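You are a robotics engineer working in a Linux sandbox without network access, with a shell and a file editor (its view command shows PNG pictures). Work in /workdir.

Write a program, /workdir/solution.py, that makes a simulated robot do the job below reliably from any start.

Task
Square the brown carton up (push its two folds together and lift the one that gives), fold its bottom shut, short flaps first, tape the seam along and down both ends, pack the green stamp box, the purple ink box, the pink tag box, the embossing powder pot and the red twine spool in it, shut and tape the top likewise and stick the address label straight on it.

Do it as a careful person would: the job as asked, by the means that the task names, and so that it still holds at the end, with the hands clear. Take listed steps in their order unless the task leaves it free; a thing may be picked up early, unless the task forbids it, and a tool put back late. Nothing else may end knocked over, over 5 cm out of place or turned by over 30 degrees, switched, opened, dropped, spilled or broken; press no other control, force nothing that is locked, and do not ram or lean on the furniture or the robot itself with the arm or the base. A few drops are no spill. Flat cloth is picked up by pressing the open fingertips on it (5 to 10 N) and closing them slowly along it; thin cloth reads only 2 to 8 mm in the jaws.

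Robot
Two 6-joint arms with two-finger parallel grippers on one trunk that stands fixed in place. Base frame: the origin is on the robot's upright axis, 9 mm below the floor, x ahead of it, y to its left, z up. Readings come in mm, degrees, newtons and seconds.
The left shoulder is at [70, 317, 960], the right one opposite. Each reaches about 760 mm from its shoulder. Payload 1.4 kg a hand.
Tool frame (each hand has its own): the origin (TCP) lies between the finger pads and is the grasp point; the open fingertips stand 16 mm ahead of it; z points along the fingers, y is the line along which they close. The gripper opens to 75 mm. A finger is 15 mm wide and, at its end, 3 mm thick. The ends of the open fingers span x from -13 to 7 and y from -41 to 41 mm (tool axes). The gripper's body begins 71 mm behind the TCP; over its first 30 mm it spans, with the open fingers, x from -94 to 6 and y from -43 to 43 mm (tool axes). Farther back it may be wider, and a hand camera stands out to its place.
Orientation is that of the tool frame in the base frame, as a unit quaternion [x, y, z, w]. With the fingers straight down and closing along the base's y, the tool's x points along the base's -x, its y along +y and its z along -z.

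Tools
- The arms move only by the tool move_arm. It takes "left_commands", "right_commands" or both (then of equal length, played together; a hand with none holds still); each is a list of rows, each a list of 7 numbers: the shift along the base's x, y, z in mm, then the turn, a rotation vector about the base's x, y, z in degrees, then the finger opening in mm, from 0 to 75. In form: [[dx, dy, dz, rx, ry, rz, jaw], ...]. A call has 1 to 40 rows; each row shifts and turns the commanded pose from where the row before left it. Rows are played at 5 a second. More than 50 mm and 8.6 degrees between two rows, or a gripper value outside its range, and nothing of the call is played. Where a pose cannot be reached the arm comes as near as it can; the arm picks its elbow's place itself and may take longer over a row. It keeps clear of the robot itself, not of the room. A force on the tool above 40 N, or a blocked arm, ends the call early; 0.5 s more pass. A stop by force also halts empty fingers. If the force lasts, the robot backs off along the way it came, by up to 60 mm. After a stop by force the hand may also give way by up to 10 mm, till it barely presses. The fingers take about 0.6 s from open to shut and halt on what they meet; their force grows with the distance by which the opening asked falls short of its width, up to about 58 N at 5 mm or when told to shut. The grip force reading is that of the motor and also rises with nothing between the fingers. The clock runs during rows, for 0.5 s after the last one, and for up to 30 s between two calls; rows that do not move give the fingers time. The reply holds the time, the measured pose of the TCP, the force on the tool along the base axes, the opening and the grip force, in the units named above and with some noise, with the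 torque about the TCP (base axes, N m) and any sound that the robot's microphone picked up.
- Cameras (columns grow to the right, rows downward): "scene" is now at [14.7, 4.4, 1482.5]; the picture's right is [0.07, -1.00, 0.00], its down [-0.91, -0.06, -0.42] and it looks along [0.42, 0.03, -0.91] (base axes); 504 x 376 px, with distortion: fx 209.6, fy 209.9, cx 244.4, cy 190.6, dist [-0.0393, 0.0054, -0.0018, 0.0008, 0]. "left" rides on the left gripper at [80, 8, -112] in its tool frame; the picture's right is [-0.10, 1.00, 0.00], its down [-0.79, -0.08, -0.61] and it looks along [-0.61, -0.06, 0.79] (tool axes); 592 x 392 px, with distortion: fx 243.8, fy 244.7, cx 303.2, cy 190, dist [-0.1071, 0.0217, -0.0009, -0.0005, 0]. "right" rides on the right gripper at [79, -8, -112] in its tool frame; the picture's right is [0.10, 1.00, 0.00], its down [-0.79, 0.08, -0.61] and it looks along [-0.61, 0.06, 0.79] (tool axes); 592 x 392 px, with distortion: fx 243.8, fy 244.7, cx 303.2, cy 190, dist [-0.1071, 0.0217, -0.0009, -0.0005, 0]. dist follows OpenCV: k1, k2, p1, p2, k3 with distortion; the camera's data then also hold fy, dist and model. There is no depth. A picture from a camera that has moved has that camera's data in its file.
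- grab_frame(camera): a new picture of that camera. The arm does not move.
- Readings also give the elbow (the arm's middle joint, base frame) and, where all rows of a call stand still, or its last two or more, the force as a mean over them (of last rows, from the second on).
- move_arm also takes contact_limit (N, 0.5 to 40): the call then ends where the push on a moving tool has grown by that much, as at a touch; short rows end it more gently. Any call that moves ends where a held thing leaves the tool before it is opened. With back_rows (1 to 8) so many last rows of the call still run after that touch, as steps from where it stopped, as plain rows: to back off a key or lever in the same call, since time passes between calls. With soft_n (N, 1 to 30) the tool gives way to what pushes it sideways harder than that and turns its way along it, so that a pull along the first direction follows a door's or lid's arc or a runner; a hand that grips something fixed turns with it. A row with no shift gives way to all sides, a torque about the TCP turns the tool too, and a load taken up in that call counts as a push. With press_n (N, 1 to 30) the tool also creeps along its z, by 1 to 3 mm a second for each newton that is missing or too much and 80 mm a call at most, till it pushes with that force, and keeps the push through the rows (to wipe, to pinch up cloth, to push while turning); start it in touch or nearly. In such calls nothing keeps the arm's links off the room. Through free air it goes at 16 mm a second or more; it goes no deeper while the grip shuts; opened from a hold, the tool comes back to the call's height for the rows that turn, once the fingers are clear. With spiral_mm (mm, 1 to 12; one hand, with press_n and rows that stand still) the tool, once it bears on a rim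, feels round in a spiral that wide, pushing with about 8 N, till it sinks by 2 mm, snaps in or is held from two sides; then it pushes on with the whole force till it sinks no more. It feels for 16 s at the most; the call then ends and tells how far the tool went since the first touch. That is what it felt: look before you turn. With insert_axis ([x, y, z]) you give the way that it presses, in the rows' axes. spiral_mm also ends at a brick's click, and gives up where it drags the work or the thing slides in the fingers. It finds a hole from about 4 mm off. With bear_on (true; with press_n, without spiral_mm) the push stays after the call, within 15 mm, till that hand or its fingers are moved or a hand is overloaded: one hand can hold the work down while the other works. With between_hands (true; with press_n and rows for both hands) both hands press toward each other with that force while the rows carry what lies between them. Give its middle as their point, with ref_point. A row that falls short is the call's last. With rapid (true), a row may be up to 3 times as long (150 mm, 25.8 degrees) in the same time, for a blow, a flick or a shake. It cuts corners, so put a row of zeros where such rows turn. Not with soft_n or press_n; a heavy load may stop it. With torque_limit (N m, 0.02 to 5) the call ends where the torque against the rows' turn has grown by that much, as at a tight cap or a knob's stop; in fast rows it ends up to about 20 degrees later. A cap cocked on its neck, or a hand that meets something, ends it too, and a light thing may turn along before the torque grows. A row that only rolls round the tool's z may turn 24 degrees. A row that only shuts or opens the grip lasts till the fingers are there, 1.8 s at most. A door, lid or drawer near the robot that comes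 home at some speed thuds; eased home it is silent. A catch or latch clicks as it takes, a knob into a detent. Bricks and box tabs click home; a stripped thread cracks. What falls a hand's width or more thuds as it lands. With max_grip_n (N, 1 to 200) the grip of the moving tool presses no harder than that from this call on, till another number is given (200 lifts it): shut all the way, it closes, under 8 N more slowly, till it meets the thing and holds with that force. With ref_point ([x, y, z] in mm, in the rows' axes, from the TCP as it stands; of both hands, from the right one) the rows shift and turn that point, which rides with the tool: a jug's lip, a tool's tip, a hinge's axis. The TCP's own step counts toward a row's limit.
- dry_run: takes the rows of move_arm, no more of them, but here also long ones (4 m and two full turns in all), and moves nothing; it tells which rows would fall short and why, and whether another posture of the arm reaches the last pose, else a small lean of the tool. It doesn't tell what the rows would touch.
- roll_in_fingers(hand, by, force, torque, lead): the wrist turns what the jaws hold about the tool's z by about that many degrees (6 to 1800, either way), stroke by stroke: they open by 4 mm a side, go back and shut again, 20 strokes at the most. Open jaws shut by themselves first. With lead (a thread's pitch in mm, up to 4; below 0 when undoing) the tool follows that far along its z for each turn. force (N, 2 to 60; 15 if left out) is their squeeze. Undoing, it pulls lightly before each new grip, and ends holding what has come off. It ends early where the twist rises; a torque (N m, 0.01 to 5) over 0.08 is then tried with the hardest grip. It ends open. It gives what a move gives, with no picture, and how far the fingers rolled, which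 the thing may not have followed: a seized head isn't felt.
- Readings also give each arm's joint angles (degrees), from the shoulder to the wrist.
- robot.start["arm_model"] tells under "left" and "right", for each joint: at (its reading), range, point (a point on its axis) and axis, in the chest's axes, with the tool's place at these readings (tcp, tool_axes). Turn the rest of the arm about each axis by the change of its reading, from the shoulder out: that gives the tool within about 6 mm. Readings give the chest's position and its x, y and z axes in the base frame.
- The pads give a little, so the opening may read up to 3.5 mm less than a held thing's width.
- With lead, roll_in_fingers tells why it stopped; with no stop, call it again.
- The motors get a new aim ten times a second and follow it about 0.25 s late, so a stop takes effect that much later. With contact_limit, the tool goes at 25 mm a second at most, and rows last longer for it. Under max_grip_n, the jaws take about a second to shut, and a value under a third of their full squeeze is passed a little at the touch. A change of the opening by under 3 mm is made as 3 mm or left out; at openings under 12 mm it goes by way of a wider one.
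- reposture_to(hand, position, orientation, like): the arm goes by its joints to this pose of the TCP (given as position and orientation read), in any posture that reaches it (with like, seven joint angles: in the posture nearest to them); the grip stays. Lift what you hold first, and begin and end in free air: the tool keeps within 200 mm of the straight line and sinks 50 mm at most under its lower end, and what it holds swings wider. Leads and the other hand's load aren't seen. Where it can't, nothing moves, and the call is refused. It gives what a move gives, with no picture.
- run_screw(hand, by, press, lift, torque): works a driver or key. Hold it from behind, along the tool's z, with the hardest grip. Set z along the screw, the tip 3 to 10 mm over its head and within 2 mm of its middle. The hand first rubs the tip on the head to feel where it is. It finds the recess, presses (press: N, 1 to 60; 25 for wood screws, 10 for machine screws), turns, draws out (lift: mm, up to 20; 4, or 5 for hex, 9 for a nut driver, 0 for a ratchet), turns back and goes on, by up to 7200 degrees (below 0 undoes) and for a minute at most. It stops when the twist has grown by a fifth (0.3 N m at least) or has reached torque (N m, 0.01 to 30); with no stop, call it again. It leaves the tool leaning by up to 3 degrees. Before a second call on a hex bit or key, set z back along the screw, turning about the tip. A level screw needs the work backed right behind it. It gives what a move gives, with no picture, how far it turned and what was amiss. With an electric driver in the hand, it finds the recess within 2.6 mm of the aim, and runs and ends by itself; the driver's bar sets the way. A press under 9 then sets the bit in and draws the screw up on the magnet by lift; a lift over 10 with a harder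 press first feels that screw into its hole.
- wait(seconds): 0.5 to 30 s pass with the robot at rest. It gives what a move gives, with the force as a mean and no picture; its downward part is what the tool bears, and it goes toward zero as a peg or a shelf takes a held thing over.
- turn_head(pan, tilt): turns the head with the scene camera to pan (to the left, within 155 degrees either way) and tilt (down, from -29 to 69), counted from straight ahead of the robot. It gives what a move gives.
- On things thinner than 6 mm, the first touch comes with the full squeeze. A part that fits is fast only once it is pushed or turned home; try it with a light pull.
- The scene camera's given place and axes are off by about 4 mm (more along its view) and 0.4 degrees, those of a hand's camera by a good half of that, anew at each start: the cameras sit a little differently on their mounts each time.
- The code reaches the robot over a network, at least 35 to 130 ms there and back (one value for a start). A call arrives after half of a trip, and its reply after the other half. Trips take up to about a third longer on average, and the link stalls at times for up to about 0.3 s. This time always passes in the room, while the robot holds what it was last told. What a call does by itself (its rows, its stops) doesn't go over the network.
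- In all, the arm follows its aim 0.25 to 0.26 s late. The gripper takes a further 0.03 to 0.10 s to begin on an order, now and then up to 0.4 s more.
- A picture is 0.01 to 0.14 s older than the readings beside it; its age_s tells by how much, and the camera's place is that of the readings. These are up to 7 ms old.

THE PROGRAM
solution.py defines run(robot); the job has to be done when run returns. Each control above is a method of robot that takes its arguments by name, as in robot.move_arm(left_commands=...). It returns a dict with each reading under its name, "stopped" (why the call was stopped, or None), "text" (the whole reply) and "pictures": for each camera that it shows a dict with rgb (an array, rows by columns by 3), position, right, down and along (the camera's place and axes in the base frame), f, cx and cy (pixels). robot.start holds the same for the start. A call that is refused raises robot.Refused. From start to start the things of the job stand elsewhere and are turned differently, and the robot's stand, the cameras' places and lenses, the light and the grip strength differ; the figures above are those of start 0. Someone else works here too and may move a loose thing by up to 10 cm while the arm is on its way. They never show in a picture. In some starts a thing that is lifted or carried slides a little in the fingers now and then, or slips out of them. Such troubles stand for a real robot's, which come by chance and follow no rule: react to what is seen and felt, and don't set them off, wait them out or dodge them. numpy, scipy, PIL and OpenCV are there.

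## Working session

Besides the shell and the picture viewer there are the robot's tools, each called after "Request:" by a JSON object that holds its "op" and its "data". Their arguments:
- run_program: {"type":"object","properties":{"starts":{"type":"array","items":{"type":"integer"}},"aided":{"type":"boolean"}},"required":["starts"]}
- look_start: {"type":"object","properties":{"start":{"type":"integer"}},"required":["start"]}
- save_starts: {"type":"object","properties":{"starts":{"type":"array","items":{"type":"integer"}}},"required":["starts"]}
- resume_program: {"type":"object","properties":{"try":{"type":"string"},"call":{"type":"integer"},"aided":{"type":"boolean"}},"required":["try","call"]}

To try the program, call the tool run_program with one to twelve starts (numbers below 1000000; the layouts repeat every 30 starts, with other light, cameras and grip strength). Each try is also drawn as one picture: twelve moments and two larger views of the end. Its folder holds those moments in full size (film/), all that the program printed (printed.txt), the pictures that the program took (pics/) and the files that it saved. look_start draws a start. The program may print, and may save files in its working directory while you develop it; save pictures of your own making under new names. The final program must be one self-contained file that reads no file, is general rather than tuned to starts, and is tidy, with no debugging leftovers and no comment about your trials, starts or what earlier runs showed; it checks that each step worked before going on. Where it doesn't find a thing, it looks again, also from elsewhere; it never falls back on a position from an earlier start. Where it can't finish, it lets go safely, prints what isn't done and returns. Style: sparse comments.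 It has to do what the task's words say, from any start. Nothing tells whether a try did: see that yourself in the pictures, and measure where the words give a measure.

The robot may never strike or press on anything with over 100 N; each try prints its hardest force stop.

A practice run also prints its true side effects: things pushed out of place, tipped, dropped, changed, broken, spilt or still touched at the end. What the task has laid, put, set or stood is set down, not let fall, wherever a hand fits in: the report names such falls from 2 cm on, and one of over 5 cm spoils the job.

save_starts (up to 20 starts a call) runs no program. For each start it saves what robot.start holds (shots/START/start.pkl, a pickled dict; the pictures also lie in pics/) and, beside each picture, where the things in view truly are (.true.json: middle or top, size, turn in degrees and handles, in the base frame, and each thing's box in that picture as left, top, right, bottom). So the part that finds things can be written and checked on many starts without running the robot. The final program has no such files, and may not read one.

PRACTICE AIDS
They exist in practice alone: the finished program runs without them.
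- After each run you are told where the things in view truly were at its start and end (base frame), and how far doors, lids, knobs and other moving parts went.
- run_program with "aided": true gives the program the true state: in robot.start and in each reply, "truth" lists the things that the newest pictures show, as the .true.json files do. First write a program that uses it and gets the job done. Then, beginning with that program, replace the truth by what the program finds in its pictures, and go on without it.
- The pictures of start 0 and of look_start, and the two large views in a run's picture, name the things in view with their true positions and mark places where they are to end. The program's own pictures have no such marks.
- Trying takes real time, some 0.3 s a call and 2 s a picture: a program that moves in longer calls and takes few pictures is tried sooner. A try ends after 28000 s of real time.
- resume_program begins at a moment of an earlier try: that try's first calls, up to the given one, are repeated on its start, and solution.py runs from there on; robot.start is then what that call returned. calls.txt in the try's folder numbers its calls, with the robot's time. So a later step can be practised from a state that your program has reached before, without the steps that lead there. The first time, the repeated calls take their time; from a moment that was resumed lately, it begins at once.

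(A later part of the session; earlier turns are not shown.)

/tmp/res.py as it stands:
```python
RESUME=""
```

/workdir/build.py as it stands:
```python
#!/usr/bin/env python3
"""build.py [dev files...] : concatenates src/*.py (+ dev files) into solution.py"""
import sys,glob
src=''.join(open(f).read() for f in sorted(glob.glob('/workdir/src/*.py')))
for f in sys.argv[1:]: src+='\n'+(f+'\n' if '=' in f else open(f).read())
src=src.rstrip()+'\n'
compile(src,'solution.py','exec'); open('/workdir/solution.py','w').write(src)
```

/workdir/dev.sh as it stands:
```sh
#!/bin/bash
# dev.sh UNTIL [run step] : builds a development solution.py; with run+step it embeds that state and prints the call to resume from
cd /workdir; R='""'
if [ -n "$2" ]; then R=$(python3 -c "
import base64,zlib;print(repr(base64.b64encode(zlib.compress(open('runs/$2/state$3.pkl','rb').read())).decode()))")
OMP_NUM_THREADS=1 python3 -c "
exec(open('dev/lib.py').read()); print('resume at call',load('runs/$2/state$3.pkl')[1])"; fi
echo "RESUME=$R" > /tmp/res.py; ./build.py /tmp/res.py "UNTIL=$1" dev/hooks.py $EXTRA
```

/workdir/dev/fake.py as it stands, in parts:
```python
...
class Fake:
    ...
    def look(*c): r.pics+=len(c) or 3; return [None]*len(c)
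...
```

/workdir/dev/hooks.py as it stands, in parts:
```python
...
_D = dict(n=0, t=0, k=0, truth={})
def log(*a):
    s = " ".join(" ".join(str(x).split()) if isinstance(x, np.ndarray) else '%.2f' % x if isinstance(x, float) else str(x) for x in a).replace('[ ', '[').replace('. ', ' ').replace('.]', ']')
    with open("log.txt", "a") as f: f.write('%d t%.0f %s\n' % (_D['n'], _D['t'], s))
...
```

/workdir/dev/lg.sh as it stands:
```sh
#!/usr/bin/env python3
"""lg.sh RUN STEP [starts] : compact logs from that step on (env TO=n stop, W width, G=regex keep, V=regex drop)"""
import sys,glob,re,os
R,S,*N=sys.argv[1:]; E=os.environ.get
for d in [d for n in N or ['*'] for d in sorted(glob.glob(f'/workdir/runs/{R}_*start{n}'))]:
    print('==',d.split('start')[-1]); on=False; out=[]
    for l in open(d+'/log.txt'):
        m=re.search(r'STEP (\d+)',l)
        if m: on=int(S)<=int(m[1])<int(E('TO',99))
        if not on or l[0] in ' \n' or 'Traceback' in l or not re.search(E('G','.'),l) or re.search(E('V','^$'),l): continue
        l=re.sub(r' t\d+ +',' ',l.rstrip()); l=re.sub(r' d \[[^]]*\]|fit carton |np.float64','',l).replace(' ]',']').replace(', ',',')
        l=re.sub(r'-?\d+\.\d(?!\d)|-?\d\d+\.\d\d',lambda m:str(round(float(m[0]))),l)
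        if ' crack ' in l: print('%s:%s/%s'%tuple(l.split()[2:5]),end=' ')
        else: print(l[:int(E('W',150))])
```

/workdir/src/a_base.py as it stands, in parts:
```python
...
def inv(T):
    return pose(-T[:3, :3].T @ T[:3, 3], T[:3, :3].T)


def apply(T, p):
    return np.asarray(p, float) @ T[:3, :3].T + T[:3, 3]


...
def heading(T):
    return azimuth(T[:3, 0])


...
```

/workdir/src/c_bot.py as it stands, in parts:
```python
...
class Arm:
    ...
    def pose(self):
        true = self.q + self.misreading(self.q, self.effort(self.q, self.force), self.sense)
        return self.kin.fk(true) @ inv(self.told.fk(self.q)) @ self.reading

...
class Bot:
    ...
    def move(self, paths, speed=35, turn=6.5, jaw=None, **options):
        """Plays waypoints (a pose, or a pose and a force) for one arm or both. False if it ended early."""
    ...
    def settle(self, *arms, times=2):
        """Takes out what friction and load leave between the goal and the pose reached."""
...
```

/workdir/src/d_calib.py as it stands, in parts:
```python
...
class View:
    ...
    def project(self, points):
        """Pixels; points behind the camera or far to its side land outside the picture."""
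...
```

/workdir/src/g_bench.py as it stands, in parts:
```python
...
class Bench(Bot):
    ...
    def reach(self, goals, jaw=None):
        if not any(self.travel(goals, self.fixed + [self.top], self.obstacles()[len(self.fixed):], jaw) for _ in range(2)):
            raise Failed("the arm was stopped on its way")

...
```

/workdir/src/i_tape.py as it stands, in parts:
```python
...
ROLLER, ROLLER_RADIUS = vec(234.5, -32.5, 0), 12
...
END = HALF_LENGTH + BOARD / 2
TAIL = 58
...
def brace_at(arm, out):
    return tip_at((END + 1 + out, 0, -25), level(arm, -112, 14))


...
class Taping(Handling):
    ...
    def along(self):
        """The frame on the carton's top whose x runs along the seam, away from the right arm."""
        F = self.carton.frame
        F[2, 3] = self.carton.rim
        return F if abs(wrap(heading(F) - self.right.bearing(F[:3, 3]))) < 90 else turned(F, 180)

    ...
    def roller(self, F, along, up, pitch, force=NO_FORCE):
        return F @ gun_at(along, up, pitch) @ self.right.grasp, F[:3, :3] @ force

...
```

Request:
{"op": "run_program", "data": {"starts": [31,32,37,48,49,52], "aided": true}}

```text
start 31: the program ran to its end; ended at 779 s after 418 calls; force stops 0; side effects: order stamp is still touched; picture: runs/060_start31/film.png
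truly, at the start (base frame, mm): brown carton middle [505.0, 205.0, 739.0], turned -71.0 degrees; green stamp box middle [542.0, 563.0, 759.0], turned -65.0 degrees; brown carton inside top [463.0, 190.0, 816.0], turned -71.0 degrees; purple ink box middle [462.0, 526.0, 757.0], turned -65.0 degrees; pink tag box middle [381.0, 487.0, 755.0], turned -65.0 degrees; embossing powder pot middle [539.0, 471.0, 763.0], turned -65.0 degrees; red twine spool middle [453.0, 430.0, 764.0], turned -65.0 degrees; address label middle [549.0, -327.0, 813.0], turned -72.0 degrees; brown carton back bottom flap middle [469.0, 34.0, 749.0], turned to 0.0 degrees (shut 90.0, open 0.0); brown carton front bottom flap middle [421.0, 176.0, 739.0], turned to 0.0 degrees (shut 90.0, open 0.0); brown carton left bottom flap middle [415.0, 206.0, 746.0], turned to 0.0 degrees (shut 90.0, open 0.0); brown carton right bottom flap middle [482.0, 7.0, 742.0], turned to -0.0 degrees (shut 90.0, open 0.0); brown carton back wall middle [553.0, 63.0, 749.0], turned to 178.0 degrees (shut 90.0, open 0.0); order goods board middle [474.0, 491.0, 743.0], turned -65.0 degrees; brown carton left wall middle [496.0, 233.0, 746.0], turned to 2.0 degrees (shut 90.0, open 0.0); red tape gun middle [547.0, -137.0, 767.0], turned 8.0 degrees
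truly, at the end (base frame, mm): brown carton middle [379.0, 56.0, 790.0], turned 59.0 degrees; green stamp box middle [439.0, 17.0, 972.0], turned -122.0 degrees; brown carton inside top [444.0, 16.0, 745.0], turned 59.0 degrees; purple ink box middle [502.0, 24.0, 758.0], turned -122.0 degrees; pink tag box middle [463.0, -43.0, 756.0], turned 58.0 degrees; embossing powder pot middle [405.0, -31.0, 764.0], turned 59.0 degrees; red twine spool middle [471.0, 76.0, 765.0], turned -121.0 degrees; address label middle [549.0, -327.0, 813.0], turned -72.0 degrees; brown carton front top flap middle [381.0, 54.0, 879.0], turned to 4.4 degrees (shut 90.0, open 0.0); brown carton back top flap middle [510.0, -24.0, 879.0], turned to 0.3 degrees (shut 90.0, open 0.0); brown carton left top flap middle [374.0, -100.0, 863.0], turned to -47.8 degrees (shut 90.0, open 0.0); brown carton right top flap middle [514.0, 132.0, 862.0], turned to -48.3 degrees (shut 90.0, open 0.0); brown carton back wall middle [510.0, -24.0, 790.0], turned to 90.2 degrees (shut 90.0, open 0.0); brown carton left wall middle [389.0, -75.0, 790.0], turned to 89.8 degrees (shut 90.0, open 0.0); brown carton right wall middle [500.0, 107.0, 790.0], turned to 89.8 degrees (shut 90.0, open 0.0); brown carton front bottom flap middle [411.0, 36.0, 739.0], turned to 90.0 degrees (shut 90.0, open 0.0)
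truly, parts that move: brown carton back bottom flap turns from 90 (shut) to 0 (open) degrees: 0 at the start, -0.8 to 90.4 on the way, 90 at the end; brown carton front bottom flap turns from 90 (shut) to 0 (open) degrees: 0 at the start, -0.5 to 90.3 on the way, 90 at the end; brown carton left bottom flap turns from 90 (shut) to 0 (open) degrees: 0 at the start, 0 to 95.2 on the way, 89.7 at the end; brown carton right bottom flap turns from 90 (shut) to 0 (open) degrees: -0 at the start, -0 to 94.6 on the way, 89.7 at the end; brown carton back wall turns from 90 (shut) to 0 (open) degrees: 178 at the start, 45 to 178 on the way, 90.2 at the end; brown carton left wall turns from 90 (shut) to 0 (open) degrees: 2 at the start, 2 to 135 on the way, 89.8 at the end; brown carton left top flap turns from 90 (shut) to 0 (open) degrees: 0 at the start, -95.5 to 1.2 on the way, -47.8 at the end; brown carton right wall turns from 90 (shut) to 0 (open) degrees: 2 at the start, 2 to 135 on the way, 89.8 at the end
FAILED 6 418 Failed('the green stamp box cannot be set down')

start 32: the program ran to its end; ended at 1186 s after 609 calls; force stops 0; side effects: none; picture: runs/060_start32/film.png
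truly, at the start (base frame, mm): brown carton middle [451.0, 20.0, 732.0], turned -95.0 degrees; green stamp box middle [586.0, 347.0, 751.0], turned -74.0 degrees; brown carton inside top [406.0, 24.0, 809.0], turned -95.0 degrees; purple ink box middle [502.0, 322.0, 749.0], turned -74.0 degrees; pink tag box middle [416.0, 297.0, 747.0], turned -74.0 degrees; embossing powder pot middle [569.0, 257.0, 755.0], turned -74.0 degrees; red twine spool middle [478.0, 230.0, 756.0], turned -74.0 degrees; address label middle [430.0, -503.0, 806.0], turned -88.0 degrees; brown carton back bottom flap middle [348.0, -121.0, 741.0], turned to 0.0 degrees (shut 90.0, open 0.0); brown carton front bottom flap middle [362.0, 28.0, 732.0], turned to 0.0 degrees (shut 90.0, open 0.0); brown carton left bottom flap middle [369.0, 58.0, 739.0], turned to 0.0 degrees (shut 90.0, open 0.0); brown carton back wall middle [437.0, -130.0, 741.0], turned to 178.0 degrees (shut 90.0, open 0.0); brown carton left wall middle [454.0, 50.0, 739.0], turned to 2.0 degrees (shut 90.0, open 0.0); brown carton back top flap middle [525.0, -138.0, 741.0], turned to 0.0 degrees (shut 90.0, open 0.0); red tape gun middle [430.0, -290.0, 759.0], turned -18.0 degrees; brown carton front top flap middle [539.0, 11.0, 732.0], turned to 0.0 degrees (shut 90.0, open 0.0)
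truly, at the end (base frame, mm): brown carton middle [500.0, -46.0, 783.0], turned -150.0 degrees; address label middle [475.0, -10.0, 836.0], turned -60.0 degrees
truly, parts that move: brown carton back bottom flap turns from 90 (shut) to 0 (open) degrees: 0 at the start, -1.5 to 90.5 on the way, 89.9 at the end; brown carton front bottom flap turns from 90 (shut) to 0 (open) degrees: 0 at the start, -1.4 to 90.3 on the way, 89.9 at the end; brown carton left bottom flap turns from 90 (shut) to 0 (open) degrees: 0 at the start, -1.1 to 97.8 on the way, 89.7 at the end; brown carton back wall turns from 90 (shut) to 0 (open) degrees: 178 at the start, 45 to 178 on the way, 90.3 at the end; brown carton left wall turns from 90 (shut) to 0 (open) degrees: 2 at the start, 2 to 135 on the way, 89.7 at the end; brown carton back top flap turns from 90 (shut) to 0 (open) degrees: 0 at the start, -1.2 to 90.8 on the way, 89.9 at the end; brown carton front top flap turns from 90 (shut) to 0 (open) degrees: 0 at the start, 0 to 90.3 on the way, 90.1 at the end; brown carton left top flap turns from 90 (shut) to 0 (open) degrees: 0 at the start, -94.4 to 98.4 on the way, 89.8 at the end
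reached 10 609 1184.9

start 37: the program ran to its end; ended at 693 s after 343 calls; force stops 0; side effects: tape gun is still touched; picture: runs/060_start37/film.png
truly, at the start (base frame, mm): brown carton middle [467.0, 240.0, 751.0], turned 30.0 degrees; green stamp box middle [468.0, 586.0, 770.0], turned -88.0 degrees; brown carton inside top [489.0, 201.0, 828.0], turned 30.0 degrees; purple ink box middle [380.0, 582.0, 768.0], turned -88.0 degrees; pink tag box middle [290.0, 578.0, 766.0], turned -88.0 degrees; embossing powder pot middle [430.0, 502.0, 774.0], turned -88.0 degrees; red twine spool middle [335.0, 498.0, 775.0], turned -88.0 degrees; address label middle [579.0, -161.0, 825.0], turned -79.0 degrees; brown carton left top flap middle [398.0, 298.0, 758.0], turned to 0.0 degrees (shut 90.0, open 0.0); brown carton front top flap middle [422.0, 317.0, 751.0], turned to 0.0 degrees (shut 90.0, open 0.0); order goods board middle [378.0, 546.0, 754.0], turned -88.0 degrees; brown carton left bottom flap middle [483.0, 151.0, 758.0], turned to 0.0 degrees (shut 90.0, open 0.0); brown carton left wall middle [440.0, 225.0, 758.0], turned to 2.0 degrees (shut 90.0, open 0.0); brown carton back top flap middle [552.0, 392.0, 760.0], turned to 0.0 degrees (shut 90.0, open 0.0); brown carton front bottom flap middle [511.0, 163.0, 751.0], turned to 0.0 degrees (shut 90.0, open 0.0); red tape gun middle [560.0, -16.0, 778.0], turned 17.0 degrees
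truly, at the end (base frame, mm): brown carton middle [466.0, 102.0, 876.0], turned 30.0 degrees; green stamp box middle [468.0, 586.0, 770.0], turned -88.0 degrees; brown carton inside top [428.0, 169.0, 920.0], turned 30.0 degrees; purple ink box middle [380.0, 582.0, 768.0], turned -88.0 degrees; embossing powder pot middle [430.0, 502.0, 774.0], turned -88.0 degrees; red twine spool middle [335.0, 498.0, 775.0], turned -88.0 degrees; address label middle [579.0, -161.0, 825.0], turned -79.0 degrees; red tape gun middle [563.0, -20.0, 863.0], turned 17.0 degrees; brown carton right bottom flap middle [488.0, 203.0, 923.0], turned to 89.8 degrees (shut 90.0, open 0.0); brown carton right wall middle [521.0, 222.0, 876.0], turned to 89.8 degrees (shut 90.0, open 0.0); label feeder middle [604.0, -156.0, 787.0], turned -79.0 degrees; brown carton back bottom flap middle [409.0, 202.0, 926.0], turned to 90.1 degrees (shut 90.0, open 0.0); brown carton front top flap middle [466.0, 102.0, 787.0], turned to 0.4 degrees (shut 90.0, open 0.0); brown carton back wall middle [390.0, 235.0, 876.0], turned to 90.2 degrees (shut 90.0, open 0.0); brown carton front bottom flap middle [447.0, 135.0, 926.0], turned to 90.1 degrees (shut 90.0, open 0.0); brown carton right top flap middle [521.0, 222.0, 791.0], turned to -0.1 degrees (shut 90.0, open 0.0)
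truly, parts that move: brown carton left top flap turns from 90 (shut) to 0 (open) degrees: 0 at the start, 0 to 1.7 on the way, 1.2 at the end; brown carton front top flap turns from 90 (shut) to 0 (open) degrees: 0 at the start, 0 to 1.3 on the way, 0.4 at the end; brown carton left bottom flap turns from 90 (shut) to 0 (open) degrees: 0 at the start, 0 to 99.3 on the way, 89.8 at the end; brown carton left wall turns from 90 (shut) to 0 (open) degrees: 2 at the start, 2 to 135 on the way, 89.8 at the end; brown carton back top flap turns from 90 (shut) to 0 (open) degrees: 0 at the start, -0.1 to 0.8 on the way, 0.8 at the end; brown carton front bottom flap turns from 90 (shut) to 0 (open) degrees: 0 at the start, -1.1 to 90.3 on the way, 90.1 at the end; brown carton back wall turns from 90 (shut) to 0 (open) degrees: 178 at the start, 45 to 178 on the way, 90.2 at the end; brown carton back bottom flap turns from 90 (shut) to 0 (open) degrees: 0 at the start, -1.5 to 90.5 on the way, 90.1 at the end
FAILED 4 343 Failed('the tape does not stick')

start 48: the program ran to its end; ended at 1201 s after 610 calls; force stops 0; side effects: none; picture: runs/060_start48/film.png
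truly, at the start (base frame, mm): brown carton middle [370.0, -49.0, 747.0], turned -95.0 degrees; green stamp box middle [428.0, 138.0, 766.0], turned 142.0 degrees; brown carton inside top [326.0, -45.0, 824.0], turned -95.0 degrees; purple ink box middle [482.0, 207.0, 764.0], turned 142.0 degrees; pink tag box middle [537.0, 279.0, 762.0], turned 142.0 degrees; embossing powder pot middle [389.0, 221.0, 770.0], turned 142.0 degrees; red twine spool middle [447.0, 296.0, 771.0], turned 142.0 degrees; address label middle [316.0, -568.0, 820.0], turned -100.0 degrees; red tape gun middle [314.0, -400.0, 774.0], turned -11.0 degrees; brown carton back bottom flap middle [270.0, -191.0, 756.0], turned to 0.0 degrees (shut 90.0, open 0.0); brown carton back wall middle [358.0, -198.0, 756.0], turned to 178.0 degrees (shut 90.0, open 0.0); brown carton back top flap middle [447.0, -205.0, 756.0], turned to 0.0 degrees (shut 90.0, open 0.0); label feeder middle [341.0, -573.0, 783.0], turned -100.0 degrees; brown carton front bottom flap middle [282.0, -42.0, 747.0], turned to 0.0 degrees (shut 90.0, open 0.0); brown carton left bottom flap middle [288.0, -12.0, 754.0], turned to 0.0 degrees (shut 90.0, open 0.0); brown carton left wall middle [372.0, -19.0, 754.0], turned to 2.0 degrees (shut 90.0, open 0.0)
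truly, at the end (base frame, mm): brown carton middle [545.0, -118.0, 798.0], turned -144.0 degrees; address label middle [515.0, -82.0, 850.0], turned -53.0 degrees
truly, parts that move: brown carton back bottom flap turns from 90 (shut) to 0 (open) degrees: 0 at the start, -1.5 to 90.5 on the way, 89.9 at the end; brown carton back wall turns from 90 (shut) to 0 (open) degrees: 178 at the start, 45 to 178 on the way, 90.3 at the end; brown carton back top flap turns from 90 (shut) to 0 (open) degrees: 0 at the start, -1.1 to 90.5 on the way, 90.1 at the end; brown carton front bottom flap turns from 90 (shut) to 0 (open) degrees: 0 at the start, -1.2 to 90.3 on the way, 89.9 at the end; brown carton left bottom flap turns from 90 (shut) to 0 (open) degrees: 0 at the start, 0 to 98.7 on the way, 89.7 at the end; brown carton left wall turns from 90 (shut) to 0 (open) degrees: 2 at the start, 2 to 135 on the way, 89.7 at the end; brown carton front top flap turns from 90 (shut) to 0 (open) degrees: 0 at the start, 0 to 90.3 on the way, 90.1 at the end; brown carton left top flap turns from 90 (shut) to 0 (open) degrees: 0 at the start, -93.3 to 94 on the way, 89.8 at the end
reached 10 610 1200.4

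start 49: the program ran to its end; ended at 1179 s after 583 calls; force stops 1, the hardest at 49 N; side effects: none; picture: runs/060_start49/film.png
truly, at the start (base frame, mm): brown carton middle [368.0, 172.0, 752.0], turned -106.0 degrees; green stamp box middle [423.0, 560.0, 771.0], turned -3.0 degrees; brown carton inside top [325.0, 184.0, 828.0], turned -106.0 degrees; purple ink box middle [418.0, 472.0, 769.0], turned -3.0 degrees; pink tag box middle [414.0, 382.0, 767.0], turned -3.0 degrees; embossing powder pot middle [502.0, 514.0, 775.0], turned -3.0 degrees; red twine spool middle [498.0, 419.0, 776.0], turned -3.0 degrees; address label middle [396.0, -319.0, 825.0], turned -107.0 degrees; brown carton back bottom flap middle [242.0, 52.0, 761.0], turned to 0.0 degrees (shut 90.0, open 0.0); brown carton back wall middle [328.0, 28.0, 761.0], turned to 178.0 degrees (shut 90.0, open 0.0); brown carton right bottom flap middle [238.0, 22.0, 754.0], turned to -0.0 degrees (shut 90.0, open 0.0); brown carton back top flap middle [413.0, 4.0, 761.0], turned to 0.0 degrees (shut 90.0, open 0.0); brown carton front bottom flap middle [283.0, 196.0, 752.0], turned to 0.0 degrees (shut 90.0, open 0.0); brown carton left bottom flap middle [295.0, 224.0, 758.0], turned to 0.0 degrees (shut 90.0, open 0.0); brown carton left wall middle [376.0, 201.0, 758.0], turned to 2.0 degrees (shut 90.0, open 0.0); brown carton front top flap middle [454.0, 148.0, 752.0], turned to 0.0 degrees (shut 90.0, open 0.0)
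truly, at the end (base frame, mm): brown carton middle [498.0, 19.0, 802.0], turned -144.0 degrees; address label middle [470.0, 51.0, 855.0], turned -53.0 degrees; brown carton back top flap middle [429.0, 112.0, 853.0], turned to 90.1 degrees (shut 90.0, open 0.0); brown carton right top flap middle [397.0, 40.0, 849.0], turned to 89.8 degrees (shut 90.0, open 0.0)
truly, parts that move: brown carton back bottom flap turns from 90 (shut) to 0 (open) degrees: 0 at the start, -1.5 to 90.5 on the way, 89.9 at the end; brown carton back wall turns from 90 (shut) to 0 (open) degrees: 178 at the start, 45 to 178 on the way, 90.3 at the end; brown carton right bottom flap turns from 90 (shut) to 0 (open) degrees: -0 at the start, -0 to 97.4 on the way, 89.7 at the end; brown carton back top flap turns from 90 (shut) to 0 (open) degrees: 0 at the start, -1.2 to 90.7 on the way, 90.1 at the end; brown carton front bottom flap turns from 90 (shut) to 0 (open) degrees: 0 at the start, -1.1 to 90.3 on the way, 90 at the end; brown carton left bottom flap turns from 90 (shut) to 0 (open) degrees: 0 at the start, 0 to 97 on the way, 89.7 at the end; brown carton left wall turns from 90 (shut) to 0 (open) degrees: 2 at the start, 2 to 135 on the way, 89.7 at the end; brown carton front top flap turns from 90 (shut) to 0 (open) degrees: 0 at the start, -0.3 to 90.3 on the way, 90.1 at the end
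reached 10 583 1177.9

start 52: the program ran to its end; ended at 1116 s after 575 calls; force stops 0; side effects: none; picture: runs/060_start52/film.png
truly, at the start (base frame, mm): brown carton middle [427.0, 162.0, 743.0], turned -1.0 degrees; green stamp box middle [511.0, 445.0, 763.0], turned -84.0 degrees; brown carton inside top [426.0, 117.0, 820.0], turned -1.0 degrees; purple ink box middle [423.0, 436.0, 761.0], turned -84.0 degrees; pink tag box middle [334.0, 427.0, 759.0], turned -84.0 degrees; embossing powder pot middle [477.0, 360.0, 767.0], turned -84.0 degrees; red twine spool middle [383.0, 350.0, 768.0], turned -84.0 degrees; address label middle [491.0, -367.0, 817.0], turned -91.0 degrees; brown carton left bottom flap middle [396.0, 78.0, 750.0], turned to 0.0 degrees (shut 90.0, open 0.0); brown carton front bottom flap middle [426.0, 73.0, 743.0], turned to 0.0 degrees (shut 90.0, open 0.0); brown carton left wall middle [397.0, 162.0, 750.0], turned to 2.0 degrees (shut 90.0, open 0.0); brown carton left top flap middle [398.0, 247.0, 750.0], turned to 0.0 degrees (shut 90.0, open 0.0); brown carton front top flap middle [428.0, 251.0, 743.0], turned to 0.0 degrees (shut 90.0, open 0.0); order goods board middle [423.0, 400.0, 747.0], turned -84.0 degrees; brown carton back bottom flap middle [576.0, 71.0, 752.0], turned to 0.0 degrees (shut 90.0, open 0.0); red tape gun middle [515.0, -185.0, 771.0], turned 6.0 degrees
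truly, at the end (base frame, mm): brown carton middle [490.0, -47.0, 794.0], turned -151.0 degrees; address label middle [471.0, -9.0, 847.0], turned -60.0 degrees
truly, parts that move: brown carton left bottom flap turns from 90 (shut) to 0 (open) degrees: 0 at the start, 0 to 96.4 on the way, 89.7 at the end; brown carton front bottom flap turns from 90 (shut) to 0 (open) degrees: 0 at the start, -1.4 to 90.3 on the way, 90 at the end; brown carton left wall turns from 90 (shut) to 0 (open) degrees: 2 at the start, 2 to 135 on the way, 89.7 at the end; brown carton left top flap turns from 90 (shut) to 0 (open) degrees: 0 at the start, -93.4 to 99.4 on the way, 89.8 at the end; brown carton front top flap turns from 90 (shut) to 0 (open) degrees: 0 at the start, -0.2 to 90.3 on the way, 90.1 at the end; brown carton back bottom flap turns from 90 (shut) to 0 (open) degrees: 0 at the start, -1.5 to 90.5 on the way, 89.9 at the end; brown carton back wall turns from 90 (shut) to 0 (open) degrees: 178 at the start, 45 to 178 on the way, 90.3 at the end; brown carton back top flap turns from 90 (shut) to 0 (open) degrees: 0 at the start, -1 to 90.9 on the way, 89.8 at the end
reached 10 575 1114.9
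```

```bash
cd /workdir; G="TROUBLE|NO |stopped|would|STEP" dev/lg.sh 060 1 | grep -v STEP | cut -c1-170; dev/lg.sh 060 6 31 | grep -v " ok " | tail -22; dev/lg.sh 060 4 37 | grep taped
```

```text
== 31
391 TROUBLE the green stamp box cannot be set down
400 TROUBLE the green stamp box cannot be set down
409 TROUBLE the green stamp box cannot be set down
418 TROUBLE the green stamp box cannot be set down
== 32
86 NO 0.23 [509 -17 728 -89 50 0 0 0 0] [469,78,815] -89 LW=2
182 fit tape gun NO 0.39 [327 -281 756 -18] [([335,-278,759],-18)]
410 fit red twine spool NO 0.17 [471 1 732 -130] [([474,7,758],-130)]
480 fit tape gun NO 0.39 [327 -282 755 -18] [([341,-277,759],-19)]
== 37
172 fit tape gun NO 0.39 [470 -56 775 17] [([475,-62,778],17)]
206 TROUBLE the tape does not stick
283 TROUBLE the tape does not stick
303 TROUBLE the tape does not stick
323 TROUBLE the tape does not stick
343 TROUBLE the tape does not stick
== 48
86 NO 0.28 [448 -122 742 -98 50 0 0 0 0] [423,-33,829] -98
185 TROUBLE the tape gun cannot be held for taping
255 NO 0.43 [452 -70 742 -162 0 89 91 89 91] [457,-75,916] 18 BB=90 FB=90
434 TROUBLE the green stamp box cannot be set down
== 49
142 fit tape gun NO 0.33 [339 -163 776 1] [([340,-159,779],0)]
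208 fit tape gun NO 0.31 [343 -159 775 0] [([341,-159,779],1)]
447 fit tape gun NO 0.37 [343 -159 775 0] [([347,-156,779],1)]
513 fit tape gun NO 0.37 [343 -159 775 0] [([345,-158,779],1)]
561 !! {'stopped': 'stopped in row 1 (right hand): the force on the tool passed its limit at 49 N (the readings are from after the stop); the commande
== 52
383 fit red twine spool NO 0.11 [402 -66 743 60] [([396,-54,769],-120)]
334 set [-1 1 -1] 41
340 plan embossing powder pot 0.06 [0 10 0] [-3 -64 9]
345 gripped 40 [0 -1 7]
352 set [-3 2 -6] 40
358 plan red twine spool 0.14 [0 5 0] [-3 64 6]
363 gripped 38 [1 -1 2]
370 set [-2 3 5] 38
376 plan green stamp box 109 [12 -12 89] [-3 0 10]
381 gripped 65 [2 1 7]
388 set [16 -15 40] 65
391 gauge 0.22 [-3 0 -6 0 1 -0]
391 TROUBLE the green stamp box cannot be set down
397 set [21 -14 41] 65
400 gauge 0.26 [-3 0 -7 0 -1 -1]
400 TROUBLE the green stamp box cannot be set down
406 set [20 -14 40] 65
409 gauge 0.24 [-3 0 -7 0 0 0]
409 TROUBLE the green stamp box cannot be set down
415 set [17 -13 38] 65
418 gauge 0.24 [-3 -1 -7 0 1 0]
418 TROUBLE the green stamp box cannot be set down
<run_path>.Failed: the green stamp box cannot be set down
206 taped 1.00 [65 62 62 61 60 58 58 57 59 57 58 57 55 57 54 56 57 59]
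206 taped 1.00 [3 2 2 1 0 1 4]
226 taped 1.00 [66 63 62 63 62 59 58 59 59 58 58 56 55 55 54 55 54 55]
226 taped 1.00 [21 42 62 71 74 76 80]
283 taped 1.00 [63 64 62 61 61 59 59 59 60 57 58 58 58 57 55 56 55 56 54 59]
283 taped 1.00 [1 1 1 1 2 2 6]
303 taped 1.00 [65 64 63 61 60 59 58 60 57 57 57 59 58 56 56 56 56 55 55 60]
303 taped 1.00 [1 1 1 1 1 2 5]
323 taped 1.00 [64 62 62 64 60 60 59 60 58 59 58 57 56 57 57 56 55 56 55 58]
323 taped 1.00 [3 3 2 2 3 4 6]
343 taped 1.00 [65 61 62 60 58 59 59 57 58 58 57 57 56 56 55 55 54 54 54 59]
343 taped 1.00 [1 1 1 1 1 1 3]
```

View /workdir/runs/060_start49/film.png

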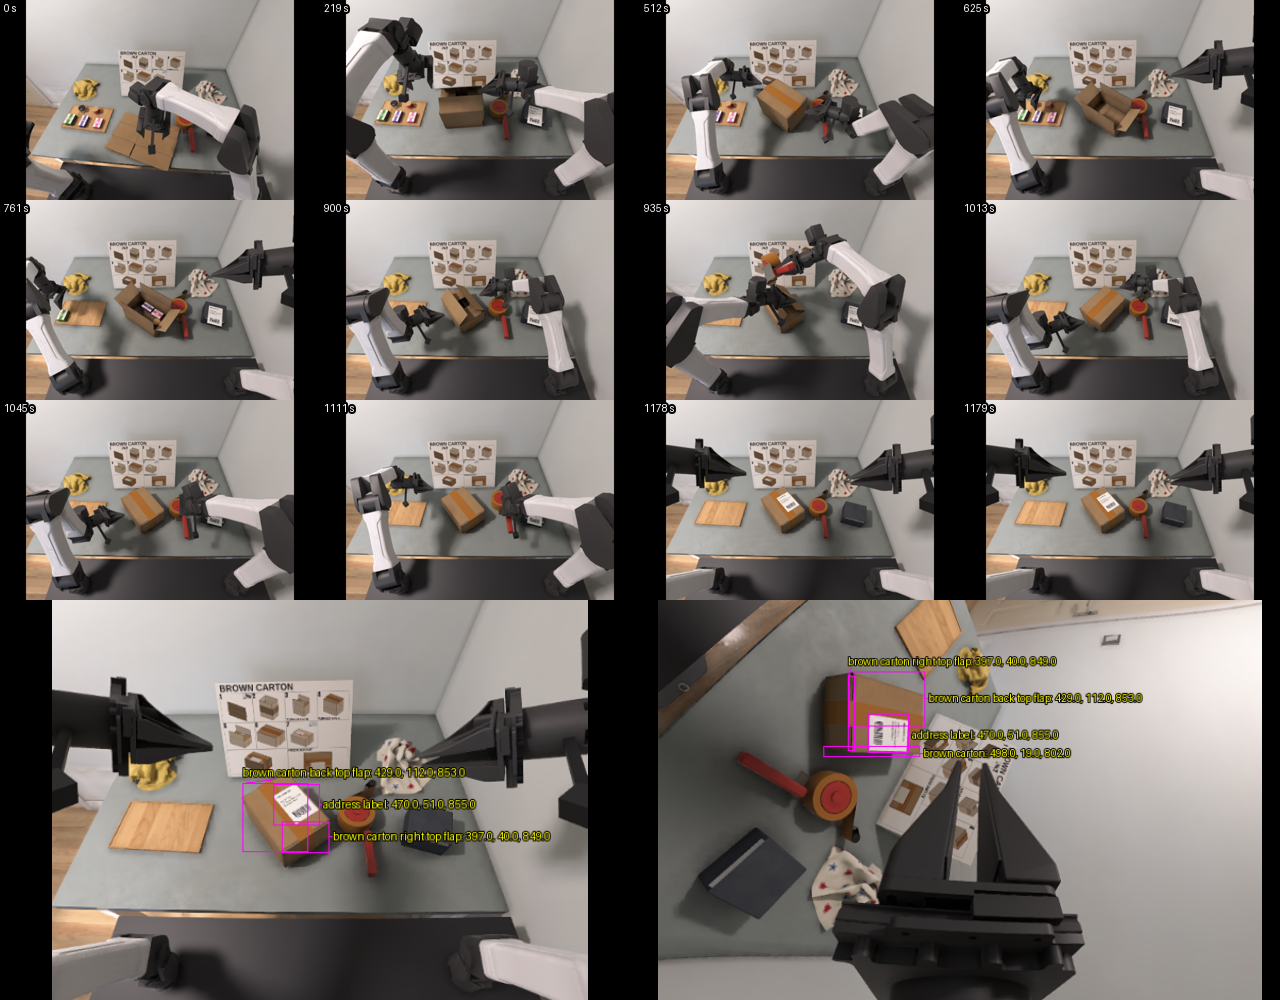

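```bash
cd /workdir && G="wall|gauge|end|tack" TO=5 dev/lg.sh 060 4 37 | cut -c1-75| head -20; for s in 31 32 48 49 52; do G="wall \(-58, 30" dev/lg.sh 060 4 $s | cut -c1-75 | tr '\n' ' ' | sed 's/wall (-58,30,7)//g'; echo; done; W=400 dev/lg.sh 060 9 49 | head -12; grep "^56[01]" runs/060_start49/calls.txt | cut -c1-300
```

```text
== 37
189 gauge 0.56 [-3 -1 0 0 -1 0]
193 tack [70 -10 8] rip,rip
195 end [-97 -7 10]
200 wall (-58,30,7) [-123 3 -60] [112 3 -36]
201 wall (-58,56,0) [-126 8 -56] [114 2 -25] snap
211 gauge 0.57 [1 0 -2 3 0 -2]
214 tack [64 -3 10] snaprip,rip
215 end [-99 -6 13]
220 wall (-58,30,7) [-123 8 -51] [111 3 -38] rip
221 wall (-58,56,0) [-126 9 -54] [111 2 -27] ripsnap
229 gauge 0.67 [0 -0 1 0 1 0]
268 gauge 0.47 [1 -1 -2 1 -2 0]
271 tack [-72 -7 13] ripsnaprip,rip
272 end [-92 -5 14]
277 wall (-58,30,7) [-129 4 -63] [111 5 -38]
278 wall (-58,56,0) [-133 14 -52] [114 4 -25] snap
288 gauge 0.53 [-1 0 -2 1 0 0]
291 tack [-73 -5 12] snaprip,rip
292 end [-93 -5 13]
== 31 173  [-122 0 -61] [108 0 -33] rip,rip 230  [-122 1 -62] [111 0 -34] rip,rip 
== 32 210  [-120 0 -59] [111 0 -31] rip,rip 267  [-123 1 -64] [111 1 -32] rip,rip 508  [-124 2 -65] [111 2 -34] rip,rip,rip,snap,rip 565  [-125 -1 -68] [113 0 -29] rip,rip,rip,snap,rip 
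== 48 209  [-124 3 -62] [113 0 -32] rip,rip 273  [-128 1 -66] [113 1 -32] rip,rip 516  [-125 3 -61] [108 0 -31] rip,rip,rip,snap,rip 566  [-126 2 -61] [112 2 -34] rip,rip,rip,snap,rip 
== 49 170  [-123 3 -59] [109 2 -34] rip,rip 234  [-124 3 -59] [113 2 -34] rip,rip 475  [-123 3 -59] [109 2 -32] rip,rip,rip,snap,rip 539  [-124 3 -58] [111 0 -33] rip,rip,rip,snap,rip 
== 52 183  [-120 2 -54] [110 0 -32] rip,rip 240  [-122 2 -59] [111 0 -36] rip,rip 474  [-122 4 -56] [107 0 -32] rip,rip,rip,snap,rip 531  [-124 3 -55] [111 1 -29] rip,rip,rip,rip,snap,rip 
== 49
553 STEP 9 stick the label on
556 fit label feeder ok 0.72 [395 -319 824 -17] [([421,-327,787],-107)]
561 !! {'stopped': 'stopped in row 1 (right hand): the force on the tool passed its limit at 49 N (the readings are from after the stop); the commanded pose is now the measured one','stopped in row 1 (right hand)': 'the force on the tool passed its limit at 49 N (the readings are from after the stop); the commanded pose is now the measured one'}
561 pinch 0.00
565 ok 0.63 [454 81 747 -144 0 89 84 89 80] BB=89 BT=90 FT=90
567 gauge 0.58 [-3 0 1 0 -3 -1]
581 ok 0.64 [453 80 749 -144 1 89 84 89 80] BT=90 FT=90
583 fit address label ok 0.91 [470 49 855 37] [([470,51,855],-53)]
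583 label [-4 -35 1] 1.10
560 1130.4 s move_arm
561 1131.3 s move_arm
```

```bash
cd /workdir && TO=5 dev/lg.sh 060 4 37 | head -24 | cut -c1-130; cd runs/060_start37; ls g*.jpg f2[0-2]*.jpg; python3 -c "
import cv2,numpy as np
a=[cv2.imread(f) for f in ('g189.jpg','g211.jpg','f205_carton.jpg','f225_carton.jpg')]
cv2.imwrite('/workdir/v/m.png',np.vstack([np.hstack(a[:2]),np.hstack(a[2:])]))"
```

```text
== 37
155 STEP 4 tape its bottom
155 place 2.56 [0 0 0 -8]
157 ok 0.70 [420 153 749 104 -1 89 47 88 46] BB=41 FB=45 LB=87 RB=86
160 clamp [-4 111 0] [9 -110 3]
162 ok 0.72 [439 160 749 59 -1 88 44 88 42] BB=41 FB=44 LB=86 RB=86
164 ok 0.73 [439 160 749 59 0 87 44 87 41] BB=41 FB=44 LB=86 RB=86
167 clamp [-4 80 2] [-1 -78 -1]
169 ok 0.72 [434 159 749 30 0 85 43 87 41] [440,157,920] -150 BB=41 FB=44 LB=86 RB=86
172 fit tape gun NO 0.39 [470 -56 775 17] [([475,-62,778],17)]
179 fit tape gun ok 0.57 [471 -59 774 17]
187 ok 0.72 [433 159 750 30 -1 85 43 87 41] [440,157,920] -150 BB=41 FB=44 LB=86 RB=86
189 gauge 0.56 [-3 -1 0 0 -1 0]
190 holder [-74 -31 6]
193 !! {'heard': 'rip,rip'}
193 tack [70 -10 8] rip,rip
195 !! {'heard': 'rip,rip,rip'}
195 end [-97 -7 10]
200 wall (-58,30,7) [-123 3 -60] [112 3 -36]
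201 !! {'heard': 'snap'}
201 wall (-58,56,0) [-126 8 -56] [114 2 -25] snap
205 ok 0.67 [430 160 748 33 2 89 89 89 93] [434,157,920] -147 BB=90 FB=90
206 taped 1.00 [65 62 62 61 60 58 58 57 59 57 58 57 55 57 54 56 57 59]
206 taped 1.00 [3 2 2 1 0 1 4]
f205_carton.jpg
f209_carton.jpg
f225_carton.jpg
g189.jpg
g211.jpg
g229.jpg
g268.jpg
g288.jpg
g308.jpg
g328.jpg
```

View /workdir/v/m.png

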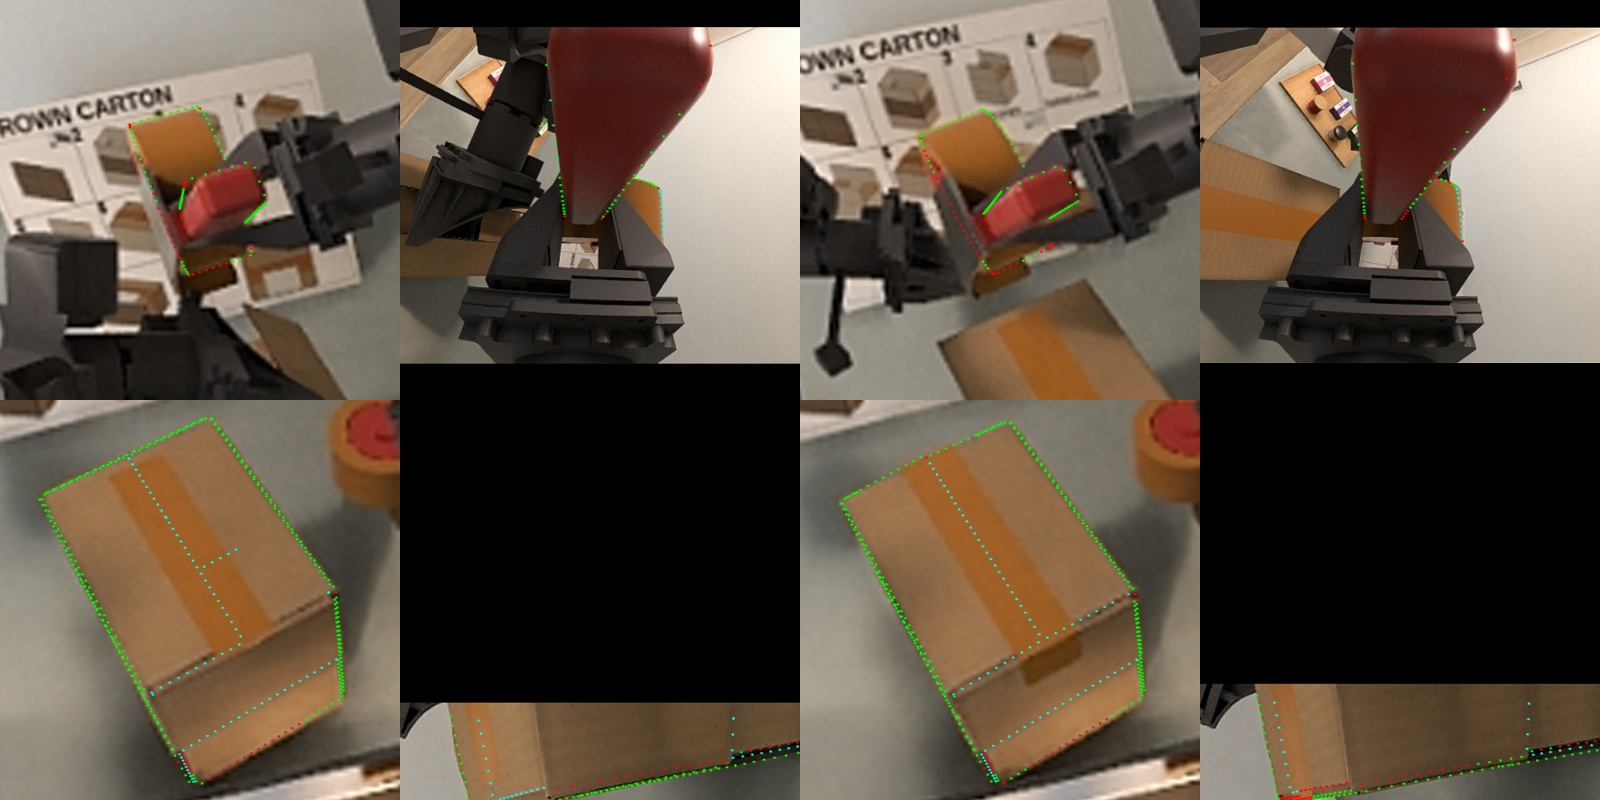

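```bash
cd /workdir && cat > /tmp/x1.py <<'E'
def _tape_end(self):
        ims=[]
        def press(stages):
            self.heard=''
            self.move({right: [self.roller(F, wall, up, pitch, push * X) for up, pitch, push in stages],
                       left: [(F @ brace_at(left, 0), -push * (F[:3, 0] + 0.35 * Z)) for _, _, push in stages]}, 4, 3)
            v=self.look()
            G=inv(F)@right.pose@inv(right.grasp)
            log("  wall", stages[-1], apply(inv(F), right.tip), apply(inv(F), left.tip), self.heard, 'gunz',G[:3,2]*57.3,'pitch',-math.degrees(math.asin(G[2,0])),'q',right.q)
            for k,t in _D['truth'].items():
                if t['n']>_D['n']-3 and ('gun' in k or 'inside' in k): log('     ',{a:b for a,b in t.items() if a in('centre','top','yaw','handles','foot_top_z','tilt')})
            ims.append(cv2.resize(cv2.getRectSubPix(v[0].rgb,(130,130),tuple(map(float,v[0].project(right.tip)))),None,fx=4,fy=4,interpolation=cv2.INTER_CUBIC))
            cv2.imwrite('wall.jpg',np.hstack(ims)[...,::-1])
        (left, right), F, wall = self.arms, self.along(), -END - ROLLER_RADIUS
        self.reach({left: F @ brace_at(left, 30), right: self.roller(F, wall - 16, 10, 33)[0]})
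        self.move({left: [F @ brace_at(left, 4)], right: [self.roller(F, wall - 9, -25, 30)]}, 10)
        self.settle(right, times=1); log('F',F[:3,3],heading(F))
        press([(-25, 30, 0), (-25, 30, 2), (-25, 30, 7)]); press([(-8, 30, 7)]); press([(-TAIL, 30, 7)])
        raise ValueError
Taping.tape_end=_tape_end
E
EXTRA=/tmp/x1.py ./dev.sh 4 060_start37 4; cat /tmp/fk.txt | sed 's/pur.*gre[^|]*//; s/drag.*flat//' | cut -c1-300
```

```text
resume at call 155
0 t820 c332 p200 [440. 130.  12.] 410,214,0 s130 ahead0 place0:0,0,-4 ahead0 ahead0 place579:-12,-36,-12 
4 t808 c332 p200 [455.  15.   1.] 470,36,7 s93 ahead0 place0:-12,0,0 ahead0 ahead0 place5:-12,-24,0 | 4 l back -4 tape_top97 | 8 l back -6 tape_top97
7 t840 c340 p212 [440. 160.  15.] 395,223,7 s130 ahead0 place0:0,0,-4 ahead0 ahead0 place545:-12,-48,-16 | 3 r turn -1 fold_short_flaps317
14 t808 c332 p200 [455.  25.   2.] 515,74,3 s119 ahead0 place0:0,0,0 ahead0 ahead0 place26:-12,-12,0 | 1 r turn 0 play171 | 8 l back -2 tape_top97
16 t831 c345 p202 [440. -40.  -4.] 455,-124,12 s0 ahead0 place0:0,0,-4 ahead0 ahead0 place826:-12,-24,0 
17 t811 c332 p200 [455.  75.   7.] 470,145,7 s130 ahead0 place0:-12,0,0 ahead0 ahead0 place181:-24,-12,-4 | 4 l back -13 tape_top97 | 8 l back -3 tape_top97
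21 t801 c332 p200 [485. -45.  -4.] 500,-101,0 s19 ahead0 place1:-24,0,0 ahead0 ahead0 place450:-60,-12,0 
23 t821 c333 p200 [440. 120.  11.] 410,134,-24 s75 ahead0 place0:0,0,0 ahead0 ahead0 place489:-12,-24,-12 | 1 r gun -1 crack142 | 2 l turn -12 clamp235
24 t795 c332 p200 [480.  15.   1.] 420,71,20 s130 ahead0 place0:0,0,0 ahead0 ahead0 place92:-12,0,4 
25 t821 c332 p200 [450. 110.  10.] 420,180,3 s130 ahead0 place0:0,0,0 ahead0 ahead0 place371:-12,-24,-8 
26 t806 c332 p200 [455.  20.   2.] 425,90,-12 s130 ahead0 place0:0,0,0 ahead0 ahead0 place36:-24,-24,4 | 4 l back -3 tape_top97 | 8 l back -7 tape_top97
```

Request:
{"op": "resume_program", "data": {"try": "060_start37", "call": 155, "aided": true}}

```text
start 37: the program ran to its end; ended at 361 s after 49 calls; force stops 0; side effects: carton left is still touched; tape gun is still touched; picture: runs/061_start37/film.png
truly, at the start (base frame, mm): brown carton middle [467.0, 240.0, 751.0], turned 30.0 degrees; green stamp box middle [468.0, 586.0, 770.0], turned -88.0 degrees; brown carton inside top [489.0, 201.0, 828.0], turned 30.0 degrees; purple ink box middle [380.0, 582.0, 768.0], turned -88.0 degrees; pink tag box middle [290.0, 578.0, 766.0], turned -88.0 degrees; embossing powder pot middle [430.0, 502.0, 774.0], turned -88.0 degrees; red twine spool middle [335.0, 498.0, 775.0], turned -88.0 degrees; address label middle [579.0, -161.0, 825.0], turned -79.0 degrees; brown carton left top flap middle [398.0, 298.0, 758.0], turned to 0.0 degrees (shut 90.0, open 0.0); brown carton front top flap middle [422.0, 317.0, 751.0], turned to 0.0 degrees (shut 90.0, open 0.0); order goods board middle [378.0, 546.0, 754.0], turned -88.0 degrees; brown carton left bottom flap middle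 [483.0, 151.0, 758.0], turned to 0.0 degrees (shut 90.0, open 0.0); brown carton left wall middle [440.0, 225.0, 758.0], turned to 2.0 degrees (shut 90.0, open 0.0); brown carton back top flap middle [552.0, 392.0, 760.0], turned to 0.0 degrees (shut 90.0, open 0.0); brown carton front bottom flap middle [511.0, 163.0, 751.0], turned to 0.0 degrees (shut 90.0, open 0.0); red tape gun middle [560.0, -16.0, 778.0], turned 17.0 degrees
truly, at the end (base frame, mm): brown carton middle [392.0, 216.0, 876.0], turned -148.0 degrees; brown carton inside top [433.0, 151.0, 921.0], turned -148.0 degrees; purple ink box middle [380.0, 582.0, 768.0], turned -88.0 degrees; pink tag box middle [290.0, 578.0, 766.0], turned -88.0 degrees; address label middle [579.0, -161.0, 825.0], turned -79.0 degrees; brown carton left wall middle [524.0, 208.0, 877.0], turned to 89.8 degrees (shut 90.0, open 0.0); red tape gun middle [241.0, 49.0, 981.0], turned 33.0 degrees; brown carton left top flap middle [523.0, 207.0, 792.0], turned to 1.2 degrees (shut 90.0, open 0.0); brown carton front bottom flap middle [413.0, 183.0, 927.0], turned to 90.3 degrees (shut 90.0, open 0.0); brown carton back bottom flap middle [454.0, 118.0, 927.0], turned to 90.3 degrees (shut 90.0, open 0.0); brown carton front top flap middle [393.0, 215.0, 788.0], turned to 1.4 degrees (shut 90.0, open 0.0); brown carton right bottom flap middle [375.0, 114.0, 923.0], turned to 90.0 degrees (shut 90.0, open 0.0); brown carton right wall middle [343.0, 93.0, 876.0], turned to 89.8 degrees (shut 90.0, open 0.0); brown carton right top flap middle [343.0, 94.0, 791.0], turned to -0.1 degrees (shut 90.0, open 0.0); carton leaflet middle [834.0, 333.0, 882.0], turned -69.0 degrees; order goods board middle [378.0, 546.0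, 754.0], turned -88.0 degrees
truly, parts that move: brown carton left top flap turns from 90 (shut) to 0 (open) degrees: 0 at the start, 0 to 1.7 on the way, 1.2 at the end; brown carton front top flap turns from 90 (shut) to 0 (open) degrees: 0 at the start, 0 to 2.8 on the way, 1.4 at the end; brown carton left bottom flap turns from 90 (shut) to 0 (open) degrees: 0 at the start, 0 to 99.3 on the way, 90 at the end; brown carton left wall turns from 90 (shut) to 0 (open) degrees: 2 at the start, 2 to 135 on the way, 89.8 at the end; brown carton back top flap turns from 90 (shut) to 0 (open) degrees: 0 at the start, -0.1 to 1.4 on the way, 0.7 at the end; brown carton front bottom flap turns from 90 (shut) to 0 (open) degrees: 0 at the start, -1.1 to 90.3 on the way, 90.3 at the end; brown carton back wall turns from 90 (shut) to 0 (open) degrees: 178 at the start, 45 to 178 on the way, 90.2 at the end; brown carton back bottom flap turns from 90 (shut) to 0 (open) degrees: 0 at the start, -1.5 to 90.5 on the way, 90.3 at the end
FAILED 4 204 ValueError()
```

```bash
cd /workdir && tail -22 runs/061_start37/log.txt | grep -E " F |wall|centre|gauge" | cut -d' ' -f3- | cut -c1-220
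```

```text
F [433.9 158.7 925.8] 29.28
  wall (-25, 30, 7) [-126.5 4.6 -30.2] [111.5 3 -38.1]  gunz [0.8 -57.3 -0.6] pitch 31.07 q [41.8 -9 148.7 -26.1 45.1 100.7]
      {'centre': [241.0, 51.0, 1009.0], 'yaw': 33.0, 'tilt': 91, 'foot_top_z': [876.0, 1142.0], 'handles': [[166.0, 3.0, 1042.0]]}
  wall (-8, 30, 7) [-125.8 1.7 -12.3] [111.1 3.4 -38 ]  gunz [0.3 -57.3 -0.5] pitch 31.02 q [41.6 -12.3 146.3 -20.5 44.8 100.7]
      {'centre': [242.0, 50.0, 1027.0], 'yaw': 32.0, 'tilt': 91, 'foot_top_z': [895.0, 1160.0], 'handles': [[167.0, 2.0, 1060.0]]}
  wall (-58, 30, 7) [-126.5 3.3 -57.8] [111.3 3.7 -38.5]  gunz [0.7 -57.3 -0.8] pitch 30.44 q [41.6 -3.4 152.9 -36.5 45.2 100.7]
      {'centre': [241.0, 49.0, 981.0], 'yaw': 33.0, 'tilt': 91, 'foot_top_z': [849.0, 1113.0], 'handles': [[165.0, 1.0, 1014.0]]}
```

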